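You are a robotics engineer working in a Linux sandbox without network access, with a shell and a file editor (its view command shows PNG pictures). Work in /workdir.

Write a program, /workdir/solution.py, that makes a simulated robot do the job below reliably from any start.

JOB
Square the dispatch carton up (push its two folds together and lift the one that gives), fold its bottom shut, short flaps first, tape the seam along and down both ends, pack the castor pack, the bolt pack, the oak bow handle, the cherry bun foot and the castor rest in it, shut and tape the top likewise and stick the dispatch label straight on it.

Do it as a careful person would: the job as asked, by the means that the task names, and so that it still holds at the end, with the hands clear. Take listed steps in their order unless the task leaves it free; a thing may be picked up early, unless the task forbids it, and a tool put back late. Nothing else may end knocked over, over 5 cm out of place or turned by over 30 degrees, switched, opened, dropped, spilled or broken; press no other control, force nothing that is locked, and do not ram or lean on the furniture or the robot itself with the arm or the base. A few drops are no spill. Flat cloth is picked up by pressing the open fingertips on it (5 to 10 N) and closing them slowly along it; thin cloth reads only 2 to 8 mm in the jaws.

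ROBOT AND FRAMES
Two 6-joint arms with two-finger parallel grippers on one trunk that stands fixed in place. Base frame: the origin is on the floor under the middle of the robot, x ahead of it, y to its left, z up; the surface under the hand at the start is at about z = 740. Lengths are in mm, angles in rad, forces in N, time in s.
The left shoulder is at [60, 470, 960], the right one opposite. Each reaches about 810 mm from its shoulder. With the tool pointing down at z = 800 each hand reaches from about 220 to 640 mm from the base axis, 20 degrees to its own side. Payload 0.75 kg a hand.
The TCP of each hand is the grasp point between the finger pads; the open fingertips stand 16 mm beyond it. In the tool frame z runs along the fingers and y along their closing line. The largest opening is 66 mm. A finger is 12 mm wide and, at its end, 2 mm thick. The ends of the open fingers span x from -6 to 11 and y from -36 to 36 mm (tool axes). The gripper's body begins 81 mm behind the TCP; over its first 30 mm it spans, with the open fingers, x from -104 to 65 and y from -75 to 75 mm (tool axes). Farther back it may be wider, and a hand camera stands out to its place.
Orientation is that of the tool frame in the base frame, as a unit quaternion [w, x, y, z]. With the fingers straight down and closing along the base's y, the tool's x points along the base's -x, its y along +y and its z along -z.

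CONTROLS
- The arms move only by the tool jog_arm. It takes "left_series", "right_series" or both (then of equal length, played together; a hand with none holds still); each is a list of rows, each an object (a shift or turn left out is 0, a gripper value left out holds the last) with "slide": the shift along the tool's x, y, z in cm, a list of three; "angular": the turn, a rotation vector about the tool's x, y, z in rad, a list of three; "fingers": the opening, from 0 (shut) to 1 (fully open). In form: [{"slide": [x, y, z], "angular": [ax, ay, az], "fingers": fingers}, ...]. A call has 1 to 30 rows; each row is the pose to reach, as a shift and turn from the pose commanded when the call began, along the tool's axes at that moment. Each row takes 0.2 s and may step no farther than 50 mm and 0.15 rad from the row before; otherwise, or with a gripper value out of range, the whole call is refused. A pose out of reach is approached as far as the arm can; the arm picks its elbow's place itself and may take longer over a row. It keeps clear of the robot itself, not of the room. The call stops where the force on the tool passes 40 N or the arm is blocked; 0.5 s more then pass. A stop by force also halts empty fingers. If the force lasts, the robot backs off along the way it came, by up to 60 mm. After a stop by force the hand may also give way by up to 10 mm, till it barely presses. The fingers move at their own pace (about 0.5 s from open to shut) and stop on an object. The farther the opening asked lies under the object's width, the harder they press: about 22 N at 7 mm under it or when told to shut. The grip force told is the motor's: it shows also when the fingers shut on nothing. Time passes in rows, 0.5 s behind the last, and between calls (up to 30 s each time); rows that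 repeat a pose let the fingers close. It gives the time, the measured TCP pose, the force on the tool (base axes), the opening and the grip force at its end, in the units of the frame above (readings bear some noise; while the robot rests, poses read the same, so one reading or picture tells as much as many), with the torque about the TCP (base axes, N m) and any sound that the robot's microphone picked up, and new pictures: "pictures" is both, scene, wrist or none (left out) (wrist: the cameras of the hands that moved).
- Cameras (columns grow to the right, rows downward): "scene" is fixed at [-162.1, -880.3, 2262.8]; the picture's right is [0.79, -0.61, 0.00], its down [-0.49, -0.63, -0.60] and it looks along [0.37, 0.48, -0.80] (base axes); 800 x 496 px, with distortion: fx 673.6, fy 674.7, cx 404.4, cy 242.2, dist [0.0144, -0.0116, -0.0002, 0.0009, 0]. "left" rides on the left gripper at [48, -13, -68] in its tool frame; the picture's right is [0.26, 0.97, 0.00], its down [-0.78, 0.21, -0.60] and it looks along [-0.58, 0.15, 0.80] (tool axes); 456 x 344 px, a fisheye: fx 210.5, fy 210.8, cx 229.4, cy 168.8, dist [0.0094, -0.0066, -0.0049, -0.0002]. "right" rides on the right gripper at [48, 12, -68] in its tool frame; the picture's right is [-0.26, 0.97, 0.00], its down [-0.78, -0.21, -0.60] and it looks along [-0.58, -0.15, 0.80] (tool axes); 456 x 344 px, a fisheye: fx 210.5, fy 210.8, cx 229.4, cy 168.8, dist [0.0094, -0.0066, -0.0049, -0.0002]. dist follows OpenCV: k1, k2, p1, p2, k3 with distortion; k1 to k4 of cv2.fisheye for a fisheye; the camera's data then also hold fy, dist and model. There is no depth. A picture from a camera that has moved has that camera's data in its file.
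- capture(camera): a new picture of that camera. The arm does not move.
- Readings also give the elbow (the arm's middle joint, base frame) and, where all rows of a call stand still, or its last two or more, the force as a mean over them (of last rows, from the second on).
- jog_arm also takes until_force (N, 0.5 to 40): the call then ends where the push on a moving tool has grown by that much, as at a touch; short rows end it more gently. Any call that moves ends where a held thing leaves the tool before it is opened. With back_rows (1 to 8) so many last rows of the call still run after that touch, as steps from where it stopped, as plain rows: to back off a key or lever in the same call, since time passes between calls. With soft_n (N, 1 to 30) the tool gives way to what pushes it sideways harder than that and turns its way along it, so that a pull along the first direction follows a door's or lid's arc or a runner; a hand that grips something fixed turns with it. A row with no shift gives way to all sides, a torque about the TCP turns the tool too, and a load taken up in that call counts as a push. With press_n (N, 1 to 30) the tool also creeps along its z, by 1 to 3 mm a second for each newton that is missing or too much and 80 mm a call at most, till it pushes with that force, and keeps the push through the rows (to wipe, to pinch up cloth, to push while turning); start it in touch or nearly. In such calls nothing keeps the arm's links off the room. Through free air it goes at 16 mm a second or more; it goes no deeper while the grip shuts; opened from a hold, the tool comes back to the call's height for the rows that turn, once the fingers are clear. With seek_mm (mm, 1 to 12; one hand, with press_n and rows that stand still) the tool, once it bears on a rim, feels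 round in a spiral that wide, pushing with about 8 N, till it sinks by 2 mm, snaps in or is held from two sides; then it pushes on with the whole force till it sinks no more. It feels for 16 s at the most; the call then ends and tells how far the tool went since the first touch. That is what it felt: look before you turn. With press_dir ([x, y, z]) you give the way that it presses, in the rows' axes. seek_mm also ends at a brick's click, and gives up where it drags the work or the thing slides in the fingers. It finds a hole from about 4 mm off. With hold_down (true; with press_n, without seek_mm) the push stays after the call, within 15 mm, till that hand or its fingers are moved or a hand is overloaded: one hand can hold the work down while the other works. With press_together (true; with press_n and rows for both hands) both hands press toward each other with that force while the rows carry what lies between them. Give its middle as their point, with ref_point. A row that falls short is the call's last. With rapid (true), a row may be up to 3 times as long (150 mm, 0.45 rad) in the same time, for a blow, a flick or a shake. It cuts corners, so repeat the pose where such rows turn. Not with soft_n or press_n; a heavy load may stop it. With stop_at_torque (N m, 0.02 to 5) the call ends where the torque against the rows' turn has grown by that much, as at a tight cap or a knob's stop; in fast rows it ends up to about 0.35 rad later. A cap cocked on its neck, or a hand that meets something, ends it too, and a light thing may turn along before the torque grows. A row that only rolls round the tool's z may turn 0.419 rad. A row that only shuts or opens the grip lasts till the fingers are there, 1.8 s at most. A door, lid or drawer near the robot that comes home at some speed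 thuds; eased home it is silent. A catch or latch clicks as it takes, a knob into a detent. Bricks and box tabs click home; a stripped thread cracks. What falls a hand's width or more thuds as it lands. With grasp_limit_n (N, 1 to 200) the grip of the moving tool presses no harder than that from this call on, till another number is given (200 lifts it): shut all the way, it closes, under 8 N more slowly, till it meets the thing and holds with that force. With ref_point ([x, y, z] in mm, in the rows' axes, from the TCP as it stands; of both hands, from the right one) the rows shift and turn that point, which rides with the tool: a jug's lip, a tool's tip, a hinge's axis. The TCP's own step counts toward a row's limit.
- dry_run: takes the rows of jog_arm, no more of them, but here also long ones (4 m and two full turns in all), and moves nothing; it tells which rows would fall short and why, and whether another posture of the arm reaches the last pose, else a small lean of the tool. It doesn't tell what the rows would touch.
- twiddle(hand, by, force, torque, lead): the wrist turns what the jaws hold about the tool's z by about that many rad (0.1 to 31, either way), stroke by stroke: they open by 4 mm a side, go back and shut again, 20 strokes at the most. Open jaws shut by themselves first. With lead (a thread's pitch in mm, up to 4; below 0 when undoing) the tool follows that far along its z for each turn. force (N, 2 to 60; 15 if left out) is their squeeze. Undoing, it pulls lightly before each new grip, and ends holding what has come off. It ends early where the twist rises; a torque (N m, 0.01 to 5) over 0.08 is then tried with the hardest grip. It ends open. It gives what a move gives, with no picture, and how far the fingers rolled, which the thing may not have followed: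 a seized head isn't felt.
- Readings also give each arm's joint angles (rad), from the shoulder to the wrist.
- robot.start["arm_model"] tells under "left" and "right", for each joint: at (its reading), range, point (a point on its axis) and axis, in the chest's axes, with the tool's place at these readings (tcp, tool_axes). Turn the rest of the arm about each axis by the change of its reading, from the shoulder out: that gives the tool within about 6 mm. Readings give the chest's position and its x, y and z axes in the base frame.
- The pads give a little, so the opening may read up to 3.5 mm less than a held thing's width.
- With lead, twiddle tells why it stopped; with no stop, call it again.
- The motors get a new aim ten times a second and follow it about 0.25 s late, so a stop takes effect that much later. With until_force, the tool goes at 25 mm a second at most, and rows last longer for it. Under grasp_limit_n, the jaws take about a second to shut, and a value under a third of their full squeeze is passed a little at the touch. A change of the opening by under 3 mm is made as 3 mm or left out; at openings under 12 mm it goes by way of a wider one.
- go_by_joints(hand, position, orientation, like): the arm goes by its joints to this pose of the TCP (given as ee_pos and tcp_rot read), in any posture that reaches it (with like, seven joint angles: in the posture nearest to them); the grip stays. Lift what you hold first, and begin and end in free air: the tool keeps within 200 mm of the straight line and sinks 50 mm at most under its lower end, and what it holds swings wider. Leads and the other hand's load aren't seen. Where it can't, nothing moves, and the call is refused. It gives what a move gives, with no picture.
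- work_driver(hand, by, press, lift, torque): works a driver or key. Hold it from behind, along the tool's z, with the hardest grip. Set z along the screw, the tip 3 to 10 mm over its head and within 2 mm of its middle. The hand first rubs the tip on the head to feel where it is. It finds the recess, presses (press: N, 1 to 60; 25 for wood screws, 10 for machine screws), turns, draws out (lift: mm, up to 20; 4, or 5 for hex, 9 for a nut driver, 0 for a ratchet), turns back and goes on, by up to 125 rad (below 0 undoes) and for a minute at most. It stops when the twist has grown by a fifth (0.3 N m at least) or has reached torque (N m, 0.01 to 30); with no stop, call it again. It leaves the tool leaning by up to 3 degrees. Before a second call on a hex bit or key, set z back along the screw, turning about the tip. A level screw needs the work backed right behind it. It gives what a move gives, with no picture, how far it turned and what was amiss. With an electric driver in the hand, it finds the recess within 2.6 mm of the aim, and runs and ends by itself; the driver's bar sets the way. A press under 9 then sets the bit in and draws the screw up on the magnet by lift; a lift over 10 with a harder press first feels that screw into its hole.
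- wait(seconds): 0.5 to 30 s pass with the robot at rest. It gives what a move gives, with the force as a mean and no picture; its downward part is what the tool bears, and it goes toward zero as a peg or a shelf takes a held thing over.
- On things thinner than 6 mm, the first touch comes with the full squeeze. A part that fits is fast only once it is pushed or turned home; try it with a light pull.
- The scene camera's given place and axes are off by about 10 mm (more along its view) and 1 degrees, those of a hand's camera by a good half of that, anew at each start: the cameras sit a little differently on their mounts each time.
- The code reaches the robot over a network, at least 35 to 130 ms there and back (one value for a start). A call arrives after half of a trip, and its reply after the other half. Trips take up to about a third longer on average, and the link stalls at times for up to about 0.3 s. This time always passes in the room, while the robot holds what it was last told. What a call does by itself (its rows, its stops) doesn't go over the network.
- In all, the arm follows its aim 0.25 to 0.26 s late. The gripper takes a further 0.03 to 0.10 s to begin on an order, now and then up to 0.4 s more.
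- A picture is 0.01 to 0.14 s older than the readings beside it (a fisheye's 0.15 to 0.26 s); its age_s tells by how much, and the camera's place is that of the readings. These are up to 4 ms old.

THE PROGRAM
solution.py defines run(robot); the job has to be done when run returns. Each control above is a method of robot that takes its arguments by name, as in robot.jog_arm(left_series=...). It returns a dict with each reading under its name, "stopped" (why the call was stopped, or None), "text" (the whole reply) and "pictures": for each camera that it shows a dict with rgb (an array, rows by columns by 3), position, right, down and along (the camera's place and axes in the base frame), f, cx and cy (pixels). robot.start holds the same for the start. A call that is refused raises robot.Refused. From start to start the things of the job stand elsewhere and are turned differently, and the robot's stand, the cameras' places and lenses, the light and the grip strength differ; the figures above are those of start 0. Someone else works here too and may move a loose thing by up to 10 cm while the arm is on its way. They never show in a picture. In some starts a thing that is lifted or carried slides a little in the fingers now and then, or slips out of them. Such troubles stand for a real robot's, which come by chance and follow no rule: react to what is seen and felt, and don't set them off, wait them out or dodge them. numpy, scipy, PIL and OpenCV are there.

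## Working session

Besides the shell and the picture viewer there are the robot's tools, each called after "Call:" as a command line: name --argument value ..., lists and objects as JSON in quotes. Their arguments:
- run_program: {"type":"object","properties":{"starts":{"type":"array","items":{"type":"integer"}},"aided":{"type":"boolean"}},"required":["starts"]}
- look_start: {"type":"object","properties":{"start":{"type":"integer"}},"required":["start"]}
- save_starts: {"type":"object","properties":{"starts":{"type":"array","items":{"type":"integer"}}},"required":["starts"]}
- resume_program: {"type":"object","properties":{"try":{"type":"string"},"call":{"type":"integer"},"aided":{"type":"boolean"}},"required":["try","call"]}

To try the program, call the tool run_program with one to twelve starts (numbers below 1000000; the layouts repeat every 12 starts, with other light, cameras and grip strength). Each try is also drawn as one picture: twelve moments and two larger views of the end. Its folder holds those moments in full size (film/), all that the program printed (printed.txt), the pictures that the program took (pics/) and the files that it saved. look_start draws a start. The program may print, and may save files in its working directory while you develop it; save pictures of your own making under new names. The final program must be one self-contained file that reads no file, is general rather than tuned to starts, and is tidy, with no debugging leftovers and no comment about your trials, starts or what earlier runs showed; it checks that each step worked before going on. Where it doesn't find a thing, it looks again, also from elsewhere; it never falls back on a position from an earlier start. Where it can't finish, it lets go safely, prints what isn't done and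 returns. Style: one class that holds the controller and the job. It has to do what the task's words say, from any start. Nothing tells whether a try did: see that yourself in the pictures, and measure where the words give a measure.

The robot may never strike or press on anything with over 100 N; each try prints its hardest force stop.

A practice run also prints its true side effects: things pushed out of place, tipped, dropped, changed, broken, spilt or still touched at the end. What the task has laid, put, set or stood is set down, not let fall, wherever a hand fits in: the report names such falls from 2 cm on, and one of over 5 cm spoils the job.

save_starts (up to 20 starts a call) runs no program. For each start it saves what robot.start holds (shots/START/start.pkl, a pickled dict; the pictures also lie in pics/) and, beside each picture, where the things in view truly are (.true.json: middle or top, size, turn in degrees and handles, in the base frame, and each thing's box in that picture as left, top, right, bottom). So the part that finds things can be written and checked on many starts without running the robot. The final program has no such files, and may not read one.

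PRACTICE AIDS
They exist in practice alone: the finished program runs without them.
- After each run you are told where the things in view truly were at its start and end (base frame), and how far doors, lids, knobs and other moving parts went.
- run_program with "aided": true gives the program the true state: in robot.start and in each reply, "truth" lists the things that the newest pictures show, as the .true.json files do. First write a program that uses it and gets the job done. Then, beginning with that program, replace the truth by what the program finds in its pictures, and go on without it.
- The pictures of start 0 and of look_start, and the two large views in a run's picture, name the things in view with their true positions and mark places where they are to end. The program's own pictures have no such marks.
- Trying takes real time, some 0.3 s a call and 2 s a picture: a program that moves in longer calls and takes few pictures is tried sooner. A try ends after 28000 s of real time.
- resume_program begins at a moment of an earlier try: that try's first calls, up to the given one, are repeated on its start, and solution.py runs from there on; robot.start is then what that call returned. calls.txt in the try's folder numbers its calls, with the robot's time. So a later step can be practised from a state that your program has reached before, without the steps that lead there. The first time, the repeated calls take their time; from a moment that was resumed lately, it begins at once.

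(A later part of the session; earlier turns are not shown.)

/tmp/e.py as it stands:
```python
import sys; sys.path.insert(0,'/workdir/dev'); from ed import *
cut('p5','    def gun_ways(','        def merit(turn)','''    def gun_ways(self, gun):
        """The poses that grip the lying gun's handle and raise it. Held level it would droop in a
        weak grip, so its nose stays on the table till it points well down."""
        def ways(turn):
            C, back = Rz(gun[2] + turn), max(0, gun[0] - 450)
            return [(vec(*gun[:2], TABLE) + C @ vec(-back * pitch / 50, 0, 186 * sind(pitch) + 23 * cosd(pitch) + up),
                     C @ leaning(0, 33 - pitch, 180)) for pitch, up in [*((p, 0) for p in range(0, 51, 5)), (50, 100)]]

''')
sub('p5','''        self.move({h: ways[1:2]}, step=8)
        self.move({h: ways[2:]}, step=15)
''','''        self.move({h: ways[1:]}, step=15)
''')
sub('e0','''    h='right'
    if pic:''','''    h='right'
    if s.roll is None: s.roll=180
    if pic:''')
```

```bash
cd /workdir && ls dev && wc -l dev/p?.py && cat dev/e.py dev/e_x.py
```

```text
L
core.py
e.py
e0.py
e1.py
e_dry.py
e_full.py
e_gun.py
e_run.py
e_tape.py
e_x.py
ed.py
end.py
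film.py
final.py
fit1.py
fit2.py
fitk.py
guns.pkl
last.py
lat.py
lay.py
lg
lib.py
mall
mk.sh
mock.py
mont.py
moves.py
p0.py
p1.py
p2.py
p3.py
p4.py
p5.py
p6.py
p7.py
p8.py
rec.py
resume.txt
scan.py
sum
tgun.py
tl
tsurvey.py
vlib.py
zdev.py
  447 dev/p0.py
  345 dev/p1.py
  186 dev/p2.py
  146 dev/p3.py
  155 dev/p4.py
  227 dev/p5.py
  200 dev/p6.py
   99 dev/p7.py
   86 dev/p8.py
 1891 total
def exp(s):
    s.run()
def exp(s):
    s.seal()
```

```bash
cd /workdir && cat dev/p0.py dev/p1.py
```

```text
"""Square up, tape, pack, close and label a dispatch carton with two soft arms."""
from contextlib import suppress
from typing import NamedTuple

import cv2
import numpy as np
from scipy.ndimage import gaussian_filter, map_coordinates
from scipy.optimize import least_squares
from scipy.spatial.transform import Rotation


# ---------------------------------------------------------------- geometry (mm, degrees)

def vec(*a):
    return np.array(a, float)


def norm(v):
    return float(np.linalg.norm(v))


def unit(v):
    return np.asarray(v, float) / norm(v)


def sind(d):
    return np.sin(np.radians(d))


def cosd(d):
    return np.cos(np.radians(d))


def wrap(a, period=360.0):
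    return (a + period / 2) % period - period / 2


def heading(v):
    return float(np.degrees(np.arctan2(v[1], v[0])))


def rot(v):
    """Rotation matrix of a rotation vector in radians."""
    return cv2.Rodrigues(np.asarray(v, float))[0]


def rotvec(R):
    return Rotation.from_matrix(R).as_rotvec()


def Rx(d):
    return rot([np.radians(d), 0, 0])


def Ry(d):
    return rot([0, np.radians(d), 0])


def Rz(d):
    return rot([0, 0, np.radians(d)])


def axes(z, y):
    """Orientation with this z axis and its y axis as near to y as can be."""
    z = unit(z)
    y = unit(y - z * np.dot(y, z))
    return np.column_stack([np.cross(y, z), y, z])


X, Y, Z = np.eye(3)
DOWN = axes(-Z, Y)
TABLE = 740.0


def leaning(head, lean, roll=0):
    """Tool tipped from straight down toward a heading; at roll 0 its camera is underneath."""
    return Rz(head) @ Ry(-lean) @ DOWN @ Rz(roll)


# ---------------------------------------------------------------- the arms

HANDS = ("left", "right")
SIDE = {"left": 1, "right": -1}
UPPER_ARM, FOREARM, HAND, ELBOW_BEND, TIP = 305.9, 300.0, 200.0, 0.1965, 16.0
FULL_OPEN = 66.0
JOINT_LOW = vec(-3.054, -1.815, 0.3, -3.054, -1.833, -3.054)
JOINT_HIGH = vec(3.054, 1.222, 3.107, 3.054, 2.199, 3.054)
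STIFFNESS = vec(72, 250, 227, 70, 160, 22)                  # N m / rad
FRICTION = np.radians([0.25, 0.6, 0.58, 0.25, 0.18, 0.4])   # lag behind the command
SAG = np.radians([0, 0.13, 0.15, 0.85, 0.5, 0])             # per N m of own weight
FLEX = np.radians([0, 0, 0, 1.1, 0.5, 0])                   # per N m, unseen by the motors
HAND_OUTLINE = np.array([(x, y * s, z) for s in (-1, 1) for x, y, z in (
    (0, 36, 16), (0, 45, -35), (0, 75, -81), (0, 75, -115), (-104, 25, -81), (-104, 25, -125),
    (65, 25, -65), (65, 25, -110), (0, 35, -200))], float)


def shoulder(hand):
    return vec(60, 470 * SIDE[hand], 960)


def forward(hand, q):
    """TCP, tool axes, Jacobian (m, rad) and the joint torques of the arm's own weight."""
    s, base = -SIDE[hand], shoulder(hand)
    waist = rot([0, 0, s * q[0]])
    elbow = base + waist @ rot([0, q[1] + ELBOW_BEND, 0])[:, 2] * UPPER_ARM
    fore = waist @ rot([0, q[1] + q[2], 0])
    wrist = elbow + fore[:, 2] * FOREARM
    rolled = fore @ rot([0, 0, s * q[3]])
    bent = rolled @ rot([0, q[4], 0])
    R = bent @ rot([0, 0, s * q[5]])
    p = wrist + HAND * R[:, 2]
    axis = np.array([s * Z, waist[:, 1], waist[:, 1], s * fore[:, 2], rolled[:, 1], s * R[:, 2]])
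    pivot = np.array([base, base, elbow, wrist, wrist, wrist])
    lever = np.cross(axis, p - pivot) / 1000
    weight = np.zeros(6)
    for newton, place, n in ((8, (base + elbow) / 2, 2), (9, (elbow + wrist) / 2, 3),
                             (9, wrist + 70 * R[:, 2], 6)):
        arm = (place - pivot[:n]) / 1000
        weight[:n] -= newton * (axis[:n, 0] * arm[:, 1] - axis[:n, 1] * arm[:, 0])
    return p, R, np.hstack([lever, axis]).T, weight


def inverse(hand, p, R):
    """Joint angles of both wrist postures; none when the pose is out of reach."""
    s = -SIDE[hand]
    w = p - HAND * R[:, 2] - shoulder(hand)
    d = norm(w)
    if not 60 < d < UPPER_ARM + FOREARM - 0.5:
        return []
    yaw, pitch = np.arctan2(w[1], w[0]), np.arctan2(np.hypot(w[0], w[1]), w[2])
    a = pitch - np.arccos((UPPER_ARM ** 2 + d * d - FOREARM ** 2) / (2 * UPPER_ARM * d))
    b = pitch + np.arccos((FOREARM ** 2 + d * d - UPPER_ARM ** 2) / (2 * FOREARM * d))
    M = (rot([0, 0, yaw]) @ rot([0, b, 0])).T @ R
    bend = np.arccos(np.clip(M[2, 2], -1, 1))
    roll, spin = np.arctan2(M[1, 2], M[0, 2]), np.arctan2(M[2, 1], -M[2, 0])
    return [vec(s * yaw, a - ELBOW_BEND, b - a + ELBOW_BEND, s * wrap(roll + k, 2 * np.pi),
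                sign * bend, s * wrap(spin + k, 2 * np.pi)) for sign, k in ((1, 0), (-1, np.pi))]


def joint_margin(q):
    return float(np.min(np.minimum(q - JOINT_LOW, JOINT_HIGH - q)))


def gap(points, place, bulk):
    """How far points stay from a block on the table: half length, half width and height."""
    return np.max(np.abs((points - vec(*place[:2], TABLE)) @ Rz(place[2])) - bulk, 1).min()


def at_tip(p, R, *rest):
    """Waypoint that puts the fingertips, not the TCP, at p."""
    return (p - TIP * R[:, 2], R, *rest)


# ---------------------------------------------------------------- pictures

def project(cam, points):
    """Pixels of points in a fisheye picture; cam holds the lens, the place p and the axes R."""
    c = (np.asarray(points, float) - cam["p"]) @ cam["R"]
    r = np.hypot(c[..., 0], c[..., 1]) + 1e-9
    t = np.minimum(np.arctan2(r, c[..., 2]), 1.5)
    k, t2 = cam["dist"], t * t
    s = np.where(t < 1.3, t * (1 + t2 * (k[0] + t2 * (k[1] + t2 * (k[2] + t2 * k[3])))), 2 * t) / r
    return np.stack([cam["f"] * s * c[..., 0] + cam["cx"], cam["fy"] * s * c[..., 1] + cam["cy"]], -1)


def sample(image, uv, order=1):
    return map_coordinates(image, [uv[..., 1], uv[..., 0]], order=order, cval=0)


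def edge_points(edges, spacing):
    """Points, directions and outward normals along edges (from, to, outward)."""
    rows = []
    for a, b, out in edges:
        n = max(2, round(norm(b - a) / spacing))
        rows += [(a + (b - a) * (k + 0.5) / n, unit(b - a), out) for k in range(n)]
    return tuple(np.array(rows).transpose(1, 0, 2))


def edge_normals(cam, P, T, N):
    u = project(cam, P)
    t = project(cam, P + T) - u
    n = np.stack([-t[..., 1], t[..., 0]], -1) / (np.linalg.norm(t, axis=-1, keepdims=True) + 1e-9)
    return u, n * np.sign(((project(cam, P + N) - u) * n).sum(-1, keepdims=True))


def find_edges(cam, image, mask, P, T, N, reach, least=12):
    """Where the image falls off most steeply, within reach pixels across each edge point."""
    u, n = edge_normals(cam, P, T, N)
    s = np.arange(-reach - 1.5, reach + 1.6, 0.5)
    uv = u[:, None] + s[None, :, None] * n[:, None]
    v, m = sample(image, uv), sample(mask, uv, 0) > 0
    fall = (v[:, :-4] - v[:, 4:]) * (m[:, :-4] & m[:, 4:])
    s = s[2:-2]
    k = np.clip((fall * (1 - 0.3 * (s / reach) ** 2)).argmax(1), 1, len(s) - 2)
    a, b, c = (fall[np.arange(len(k)), k + d] for d in (-1, 0, 1))
    shift = s[k] + np.clip(0.25 * (a - c) / np.minimum(a - 2 * b + c, -1e-6), -0.5, 0.5)
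    seen = m[:, m.shape[1] // 2]
    return u + shift[:, None] * n, n, seen & (b > least) & (a > 0) & (c > 0), seen


def fill(cam, solids, grow=0):
    """Mask of convex solids, each given by its corners."""
    mask = np.zeros(cam["rgb"].shape[:2], np.uint8)
    k = np.linspace(0, 1, 5)[:, None, None, None]
    for corners in solids:
        corners = np.asarray(corners, float)
        uv = project(cam, corners[None, None] * k + corners[None, :, None] * (1 - k)).reshape(-1, 2)
        cv2.fillConvexPoly(mask, cv2.convexHull(np.round(uv * 8).astype(np.int32)), 1, shift=3)
    return cv2.dilate(mask, np.ones((2 * grow + 1,) * 2, np.uint8)) > 0


def lens_circle(cam):
    v, u = np.indices(cam["rgb"].shape[:2])
    return (np.hypot(u - cam["cx"], v - cam["cy"]) < 1.04 * cam["f"]).astype(float)


def nudged(cam, x):
    """The camera shifted by x[:3] mm and turned by x[3:] mrad."""
    return dict(cam, p=cam["p"] + x[:3], R=rot(x[3:] / 1000) @ cam["R"])


def grid(*ranges):
    return np.stack(np.meshgrid(*ranges, indexing="ij"), -1).reshape(-1, len(ranges))


def contrast(cam, image, mask, P, T, N, step):
    """Mean fall of the image across edge points; P may hold many guesses at once."""
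    u, n = edge_normals(cam, P, T, N)
    a, b = u - step * n, u + step * n
    return ((sample(image, a) - sample(image, b)) * sample(mask, a, 0) * sample(mask, b, 0)).mean(-1)


def resect(cam, image, mask, model, reaches, spread):
    """Camera pose that lays a model's edges on the picture, its information matrix, and the
    share of the edge points in view that agree."""
    P, T, N = model
    x = np.zeros(6)
    for reach in reaches:
        U, n, ok, seen = find_edges(nudged(cam, x), image, mask, P, T, N, reach)
        fit = least_squares(
            lambda x: np.r_[((project(nudged(cam, x), P[ok]) - U[ok]) * n[ok]).sum(1), x / spread * reach / 6],
            x, loss="cauchy", f_scale=reach / 5, max_nfev=15)
        x = fit.x
    J = fit.jac[:-6]
    return nudged(cam, x), J.T @ J, np.sum(np.abs(fit.fun[:-6]) < 1) / max(seen.sum(), 40)


def tinted(rgb, tint, blur=0.6):
    """A picture's channels mixed so that one colour stands out."""
    return gaussian_filter(rgb @ vec(*tint), blur)


def outline(cam, solids, spacing):
    """Points on the silhouette of convex solids: the weights that mix the solids' corners into
    them, their directions and their outward normals."""
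    def seen(points):
        local = (points - cam["p"]) @ facing
        return local[:, :2] / np.maximum(local[:, 2:], 1)

    corners, first, hulls, rows = np.vstack(solids), 0, [], []
    facing = axes(corners.mean(0) - cam["p"], cam["R"][:, 1])
    for solid in solids:
        hull = first + cv2.convexHull(seen(solid).astype(np.float32), returnPoints=False)[:, 0]
        first += len(solid)
        ring = seen(corners[hull])
        out = (np.roll(ring, -1, 0) - ring) @ [[0, -1], [1, 0]]
        out /= np.linalg.norm(out, axis=1, keepdims=True) + 1e-9
        hulls.append((out, (out * ring).sum(1)))
        ahead = spacing / 2
        for a, b, normal in zip(hull, np.roll(hull, -1), out):
            length = norm(corners[b] - corners[a])
            marks = np.arange(ahead, length, spacing)
            rows += [(a, b, mark / length, *normal) for mark in marks]
            ahead += len(marks) * spacing - length
    rows = np.array(rows)
    A, B = np.eye(first)[rows[:, :2].astype(int).T]
    W, N = A + rows[:, 2:3] * (B - A), rows[:, 3:] @ facing[:, :2].T
    free = np.all([(seen(W @ corners + N * step) @ out.T > limit).any(1)
                   for out, limit in hulls for step in (0.2, 5)], 0)
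    T = (B - A) @ corners
    return W[free], (T / np.linalg.norm(T, axis=1, keepdims=True))[free], N[free]


def search(cams, model, x, tint, span, turns):
    """Shift and turn a model (x begins with x, y and turn) till its silhouette roughly fits."""
    shifts = grid(*[np.linspace(-span, span, 13)] * 2, [0])
    images = [tinted(cam["rgb"], tint, 1 + span / 40) for cam in cams]
    best = []
    for turn in turns:
        solids, score = model(x + turn * np.eye(len(x))[2]), 0
        for cam, image in zip(cams, images):
            W, T, N = outline(cam, solids, 6 + span / 5)
            score += contrast(cam, np.minimum(image, 110), cam["mask"], W @ np.vstack(solids) + shifts[:, None],
                              T, N, 2 + span / 15)
        best.append((score.max(), *shifts[score.argmax(), :2], turn))
    return x + np.r_[max(best)[1:], np.zeros(len(x) - 3)]


def fit(cams, model, x, tint, spread, reaches=(8, 4, 3), spacing=7):
    """Parameters that lay a model's silhouette on the pictures, and the share that agrees."""
    images, start = [tinted(cam["rgb"], tint) for cam in cams], x
    for reach in reaches:
        solids, found, count = model(x), [], 0
        for cam, image in zip(cams, images):
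            W, T, N = outline(cam, solids, spacing)
            U, n, ok, seen = find_edges(cam, image, cam["mask"], W @ np.vstack(solids), T, N, reach)
            found.append((cam, W[ok], U[ok], n[ok]))
            count += max(seen.sum(), len(W) / 3)

        def misses(x, found=found):
            corners = np.vstack(model(x))
            return np.concatenate([((project(cam, W @ corners) - U) * n).sum(1) for cam, W, U, n in found])

        x = least_squares(lambda x: np.r_[misses(x), (x - start) / spread], x, loss="cauchy",
                          f_scale=reach / 3, max_nfev=10).x
    slack = [1.2 + 1.5 * cam["f"] / np.linalg.norm(W @ np.vstack(solids) - cam["p"], axis=1) for cam, W, _, _ in found]
    return x, np.sum(np.abs(misses(x)) < np.concatenate(slack)) / count


# ---------------------------------------------------------------- the things

LENGTH, WIDTH, HEIGHT, FLAP, BOARD = 240.0, 170.0, 101.0, 85.0, 3.5
REACH = 136.0                       # from the walls' middle to the edge of a straight flap
CENTRE_HEIGHT = {0: 53.0, 90: 88.5, 180: REACH, 270: 88.5}      # by the roll about the seam
TAN, RED = (1, 0, -1), (1, -1.5, 0)
VIEWS = ((320, 170, 1130, 0), (300, 170, 1010, -70), (340, 120, 1030, -50), (470, 260, 1020, 5),
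         (430, 290, 960, 10), (460, 280, 1000, 85), (290, 240, 1150, 105))     # eye and heading
MIDDLE = vec(390, -10, 90)          # x, y and heading of the seam where the carton is turned over
BENCH = vec(420, -80, 136)          # where it is taped
DESK = vec(417, -69, 135)           # and where it is labelled


def block(a, b, c):
    return grid([-a / 2, a / 2], [-b / 2, b / 2], [0, c])


def lathe(*rings):
    return np.array([(r * cosd(a), r * sind(a), z) for r, z in rings for a in range(0, 360, 15)])


def lying(shape, x, height=TABLE):
    return [solid @ Rz(x[2]).T + vec(x[0], x[1], height) for solid in shape]


class Item(NamedTuple):
    """A thing to pack: its solids, its colour, its width in the fingers, its place in the carton
    (along, across, up from the floor), the hand's lean that keeps it between the short flaps, and
    how far across it is then shoved to make room."""
    name: str
    shape: list
    tint: tuple
    grip: float
    place: tuple
    lean: float = 12
    shoved_to: float = 0

    @property
    def size(self):
        return np.ptp(np.vstack(self.shape), axis=0)

    @property
    def round(self):
        return self.size[0] < 1.2 * self.size[1]


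# Tall things stay in the middle, since the short flaps dip into both ends when they are creased.
ITEMS = (Item("castor pack", [block(85, 45, 34)], (-0.7, 1.4, -0.7), 44, (-2, -60, 0)),
         Item("bolt pack", [block(75, 48, 30)], (-1, 0, 1), 47, (-4, 7, 0), 12, -16),
         Item("oak bow handle", [block(110, 14, 12) + 18 * Z, *(block(16, 16, 18) + s * X for s in (-40, 40))],
              TAN, 14, (-2, 62, 0), 18),
         Item("cherry bun foot", [lathe((20, 0), (27, 10), (27, 20), (22, 38))], (1.3, -2, 0.7), 53, (-1, -12, 30)),
         Item("castor rest", [lathe((25, 0), (24, 19))], (0.25, 0.25, 0), 48, (68, 0, 0), -15))
FLOOR, GENTLE = 7.5, 8              # the carton's inner floor, and a grip that lets nothing shoot out

# The tape gun about the place where it is gripped: ahead, toward the roll's side, and across.
< truncated lines 376-477 >
... = self.read_pose(h), robot.start["pictures"][h]
            u, _, w = np.linalg.svd(R.T @ vec(picture["right"], picture["down"], picture["along"]).T)
            self.lens[h] = R.T @ (vec(*picture["position"]) - p), u @ w
            self.take_as_is(h)
        self.init_job()

    # ------------------------------------------------------------ readings

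    def read_pose(self, h):
        w, x, y, z = self.now[h + "_tcp_rot"]
        return vec(*self.now[h + "_ee_pos"]), Rotation.from_quat([x, y, z, w]).as_matrix()

    def read_joints(self, h):
        told = np.delete(vec(*self.now[h + "_joint angles"]), 2)
        return self.nearest(h, *self.read_pose(h), told, strict=False)

    def joints(self, h):
        q = self.read_joints(h)
        return q + self.offset[h] + FLEX * forward(h, q)[3]

    def pose(self, h):
        """Where the TCP truly is."""
        return forward(h, self.joints(h))[:2]

    def tip(self, h):
        p, R = self.pose(h)
        return p + TIP * R[:, 2]

    def width(self, h):
        return float(self.now[h + "_grip_width"])

    def force(self, h):
        return vec(*self.now[h + "_force"])

    def holds(self, h):
        return len(self.carried[h]) > 0

    def forget_load(self, h):
        self.load[h], self.carried[h], self.contact[h] = None, [], np.zeros(3)

    def on_box(self, point):
        """A point in the standing carton's frame: along the seam, across it and over the rim."""
        return Rz(-self.box[2]) @ (point - vec(*self.box[:2], TABLE + self.rim))

    @property
    def rim(self):
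        """Height of the standing carton's upper flaps when they are shut."""
        return CENTRE_HEIGHT[self.roll] + 51

    @property
    def upper(self):
        """Which end of the standing carton is up: 0 the bottom, 1 the top."""
        return int(self.roll == 0)

    @property
    def solids(self):
        return carton(np.r_[self.box, self.rack], self.roll, self.bends)

    @property
    def bulk(self):
        """Half length, half width and height of the room that the carton takes."""
        if self.roll is None:
            return np.zeros(3)
        return np.abs((np.vstack(self.solids) - vec(*self.box[:2], TABLE)) @ Rz(self.box[2])).max(0)

    # ------------------------------------------------------------ motion

    @staticmethod
    def nearest(h, p, R, q, strict=True):
        found = [q + wrap(k - q, 2 * np.pi) for k in inverse(h, p, R)]
        if found:
            return min(found, key=lambda k: np.abs(k - q).sum())
        if strict:
            raise Trouble(f"the {h} hand cannot reach {np.round(p)}")
        return q

    def take_as_is(self, h):
        """After a stop the robot holds the measured pose: plan on from there."""
        q = self.read_joints(h)
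        self.sent[h] = forward(h, q - SAG * forward(h, q)[3])[:2]
        self.plan[h] = self.joints(h)
        opening = self.goal[h][2] if h in self.goal else FULL_OPEN
        self.goal[h] = (*self.pose(h), opening, np.zeros(3))
        self.lead[h] = np.zeros(6)

    def command(self, h, q, push):
        """The pose to ask for so that the soft joints come to q and the tool pushes so."""
        _, R, J, weight = forward(h, q)
        self.lead[h] = np.clip(self.lead[h] + 3 * (q - self.plan[h]), -FRICTION, FRICTION)
        self.plan[h] = q
        wrench = np.r_[push, np.cross(R @ self.contact[h], push) / 1000]
        if self.load[h]:
            newton, place = self.load[h]
            wrench = wrench + newton * np.r_[Z, np.cross(R @ place, Z) / 1000]
        q = q - self.offset[h] - (FLEX + SAG) * weight + J.T @ wrench / STIFFNESS
        q = np.clip(q + self.lead[h] + self.trim[h], JOINT_LOW + 0.02, JOINT_HIGH - 0.02)
        return forward(h, q)[:2]

    def call(self, name, **args):
        try:
            reply = getattr(self.robot, name)(**args)
        except self.robot.Refused as refusal:
            raise Trouble(f"a move was refused: {refusal}") from refusal
        self.now.update(reply)
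        self.heard += (reply.get("heard") or "").split(", ")
        return reply

    def play(self, paths, hold=0, **options):
        """Run rows (p, R, opening, push) of true poses."""
        count = max(len(path) for path in paths.values()) + hold
        solved = {}
        for h, path in paths.items():
            q, solved[h] = self.plan[h], []
            for way in path + path[-1:] * (count - len(path)):
                q = self.nearest(h, way[0], way[1], q)
                if joint_margin(q - self.offset[h]) < -0.03:
                    raise Trouble(f"the {h} arm cannot turn far enough at {np.round(way[0])}")
                solved[h].append((q, way))
        rows = {h: [] for h in paths}
        last = {h: self.sent[h] for h in paths}
        for k in range(count):
            spin = max(np.abs(solved[h][k][0] - self.plan[h]).max() for h in paths)
            poses = {h: self.command(h, solved[h][k][0], solved[h][k][1][3]) for h in paths}
            n = max(int(spin / 0.22) + 1, *(self.steps(last[h], poses[h], 49, 0.148) for h in paths))
            for h in paths:
                self.goal[h] = solved[h][k][1]
                rows[h] += [(*self.between(last[h], poses[h], (i + 1) / n), self.goal[h][2])
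                            for i in range(n)]
            last = poses
        for k in range(0, len(next(iter(rows.values()))), 30):
            series = {}
            for h in paths:
                p0, R0 = self.sent[h]
                series[h + "_series"] = [
                    {"slide": (R0.T @ (p - p0) / 10).tolist(), "angular": rotvec(R0.T @ R).tolist(),
                     "fingers": float(np.clip(g / FULL_OPEN, 0, 1))} for p, R, g in rows[h][k:k + 30]]
            reply = self.call("jog_arm", **series, **options)
            for h in paths:
                self.sent[h] = rows[h][k:k + 30][-1][:2]
            if reply["stopped"] or "out of reach" in reply["text"]:
                for h in paths:
                    self.take_as_is(h)
                    if f"({h} hand): the held thing left" in reply["text"]:
                        self.forget_load(h)
                raise Trouble(f"a move ended early: {reply['stopped'] or 'the arm fell short'}")
        for h in paths:
            self.plan[h] = self.nearest(h, *self.goal[h][:2], self.joints(h))

    @staticmethod
    def steps(a, b, shift, turn):
        return max(1, int(np.ceil(max(norm(b[0] - a[0]) / shift, norm(rotvec(b[1] @ a[1].T)) / turn))))

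    @staticmethod
    def between(a, b, k):
        return a[0] + k * (b[0] - a[0]), rot(k * rotvec(b[1] @ a[1].T)) @ a[1]

    def move(self, ways, step=36, **options):
        """Straight lines through waypoints (p, R, opening, push); the hands keep in step.
        An opening that is left out stays as it is, a push that is left out is none."""
        paths, last = {h: [] for h in ways}, {h: self.goal[h] for h in ways}
        for k in range(max(len(w) for w in ways.values())):
            ahead = {}
            for h, w in ways.items():
                p, R, g, push = (*w[min(k, len(w) - 1)], None, None)[:4]
                ahead[h] = (vec(*p), R, last[h][2] if g is None else g,
                            np.zeros(3) if push is None else vec(*push))
            n = max(max(self.steps(last[h], ahead[h], step, min(0.12, step / 150)),
                        int(norm(ahead[h][3] - last[h][3]) * 2 / step)) for h in ways)
            for h, (_, _, g, push) in ahead.items():
                paths[h] += [(*self.between(last[h], ahead[h], i / n), g,
                              last[h][3] + (push - last[h][3]) * i / n) for i in range(1, n + 1)]
            last = ahead
        return self.play(paths, **options)

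    def give(self, h, way, direction):
        """By how many mm a newton along a direction pushes the hand from a pose."""
        J = forward(h, self.nearest(h, *way[:2], self.plan[h], strict=False))[2][:3]
        return 1000 * norm(J / STIFFNESS @ J.T @ direction)

    def make_up(self, h, along=(1, 1, 0)):
        """Add what the hand has fallen short of its goal to all further commands."""
        miss = (self.goal[h][0] - self.pose(h)[0]) * along / 1000
        self.trim[h] += np.linalg.lstsq(forward(h, self.plan[h])[2], np.r_[miss, 0, 0, 0], rcond=0.02)[0]

    def posture(self, h, ways):
        """How well the arm can run through poses, the joint angles to begin with, and how far
        the joints then stay from their limits."""
        best, route = (-10.0, None, -9.0), ways[:1]
        for a, b in zip(ways, ways[1:]):
            n = self.steps(a, b, 60, 0.2)
            route += [self.between(a, b, k / n) for k in range(1, n + 1)]
        for first in inverse(h, *ways[0][:2]):
            q, margin = first, 0.25
            for way in route:
                reached = self.nearest(h, way[0], way[1], q, strict=False)
                margin, q = min(margin, joint_margin(reached - self.offset[h]) - 9 * (reached is q)), reached
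            merit = margin - 0.3 * (margin < 0) - 0.03 * np.abs(first - self.plan[h]).max() - 0.02 * abs(first[3])
            best = max(best, (merit, first, margin), key=lambda b: b[0])
        return best

    def clearance(self, h, postures):
        """How far a hand and what it carries stay from the carton and the things on the table."""
        shape = np.vstack([HAND_OUTLINE, *self.carried[h]])
        points = np.vstack([p + shape @ R.T for p, R, _, _ in (forward(h, q) for q in postures)])
        return min(gap(points, self.box, self.bulk), points[:, 2].min() - TABLE - 65)

    def swing(self, ways, hold=0, tries=3):
        """Go through free air, along lines of the joints that arch over what is in the way,
        to each hand's first waypoint, in the posture that suits the further ones."""
        arcs, n = {}, 1
        for h, way in ways.items():
            start, end = self.plan[h], self.posture(h, way)[1]
            if end is None or joint_margin(end - self.offset[h]) < -0.03:
                raise Trouble(f"the {h} hand cannot reach {np.round(way[0][0])}")
            wanted = min(25, self.clearance(h, (start, end)) - 3)
            for arch in np.arange(0, 0.61, 0.1):
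                def arc(k, start=start, end=end, arch=arch):
                    return start + (end - start) * k - vec(0, arch, 0, 0, 0, 0) * np.sin(np.pi * k)
                if self.clearance(h, map(arc, np.linspace(0, 1, 16))) > wanted:
                    break
            probe = [forward(h, arc(k / 8)) for k in range(9)]
            n = max(n, int(np.abs(end - start).max() / 0.2) + 1,
                    *(-(-self.steps(a, b, 44 / 20, 0.135 / 20) * 8 // 20) for a, b in zip(probe, probe[1:])))
            arcs[h] = arc, (*way[0], self.goal[h][2])[2]
        try:
            self.play({h: [(*forward(h, arc(k / n))[:2], opening, np.zeros(3)) for k in range(1, n + 1)]
                       for h, (arc, opening) in arcs.items()}, hold)
        except Trouble:
            # Rows can stall where a wrist is straight; a joint move gets through there.
            if not tries or self.now["stopped"] or min(abs(self.plan[h][4]) for h in ways) > 0.25:
                raise
            for h, (arc, _) in arcs.items():
                self.jump(h, self.plan[h], arc(1)[4])
            self.swing(ways, hold, tries - 1)

    def jump(self, h, q, side=0):
        """The robot's own joint move, which also makes the commanded pose known. A wrist that is
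        nearly straight is bent, to the given side."""
        if abs(q[4]) < 0.25:
            q = np.r_[q[:4], np.copysign(0.3, side or q[4]), q[5]]
        p, R = self.command(h, q, np.zeros(3))
        x, y, z, w = Rotation.from_matrix(R).as_quat().tolist()
        reply = self.call("go_by_joints", hand=h, position=p.tolist(), orientation=[w, x, y, z],
                          like=np.insert(q, 2, 0).tolist())
        self.sent[h], self.goal[h] = (p, R), (*forward(h, q)[:2], self.goal[h][2], np.zeros(3))
        if reply["stopped"]:
            self.take_as_is(h)

    def draw_back(self):
        """Raise both hands out of whatever they are at."""
        for _ in range(3):
            paths = {}
            for h in HANDS:
                self.trim[h] = np.zeros(6)
                self.plan[h] = q = self.joints(h)
                paths[h] = [(*forward(h, q)[:2], self.goal[h][2], np.zeros(3))] * 2
                while paths[h][-1][0][2] < 1090 and len(paths[h]) < 30:
                    p, R, *rest = paths[h][-1]
                    up = self.nearest(h, p + 20 * Z, R, q, strict=False)
                    straight = joint_margin(up) > 0.05 and 0 < np.abs(up - q).max() < 0.2
                    q = up if straight else q - vec(0, 0.05, 0, 0, 0, 0)
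                    paths[h].append((*forward(h, q)[:2], *rest))
            with suppress(Trouble):
                self.play(paths)
                break
        for h in HANDS:
            with suppress(Trouble):
                self.jump(h, self.joints(h))

    def stand_aside(self, h):
        """Turn a raised arm outward, out of the other's way."""
        p, R = self.goal[h][:2]
        turn = Rz(SIDE[h] * max(0, -20 - SIDE[h] * heading(p - shoulder(h))))
        self.swing({h: [(shoulder(h) + turn @ (p - shoulder(h)), turn @ R)]})

    def attempt(self, step, *args):
        """Do a step; where it goes wrong, draw back and look at the carton."""
        try:
            step(*args)
        except Trouble as trouble:
            self.P('  !!', step.__name__, trouble)
            self.draw_back()
            self.find_box()

    def insist(self, step, *args, tries=3):
        """Do a step; where it goes wrong, draw back and begin it anew."""
        for left in reversed(range(tries)):
            try:
                return step(*args)
            except Trouble as trouble:
                self.P('  !!', step.__name__, trouble)
                self.draw_back()
                if not left:
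                    raise
                self.find_box()

    def grip(self, openings, rows=3, **options):
        return self.play({h: [(*self.goal[h][:2], g, self.goal[h][3])] * rows
                          for h, g in openings.items()}, **options)

    # ------------------------------------------------------------ cameras

    def as_view(self, h, picture):
        q = self.read_joints(h)
        return dict({k: picture[k] for k in ("rgb", "f", "fy", "cx", "cy", "dist")},
                    hand=h, q=q + FLEX * forward(h, q)[3], opening=self.width(h), seat=self.lens[h])

    def look(self, h):
        return self.as_view(h, self.call("capture", camera=h)["pictures"][h])

    def view_pose(self, h, target, eye, head, up=10):
        """Tool pose that has the camera at eye, with target a little over the picture's middle
        and the picture's lower edge toward the heading."""
        place, looks = self.lens[h]
        R = axes(target - eye, Rz(head) @ X) @ Rx(-up) @ looks.T
        return eye - R @ place, R
```

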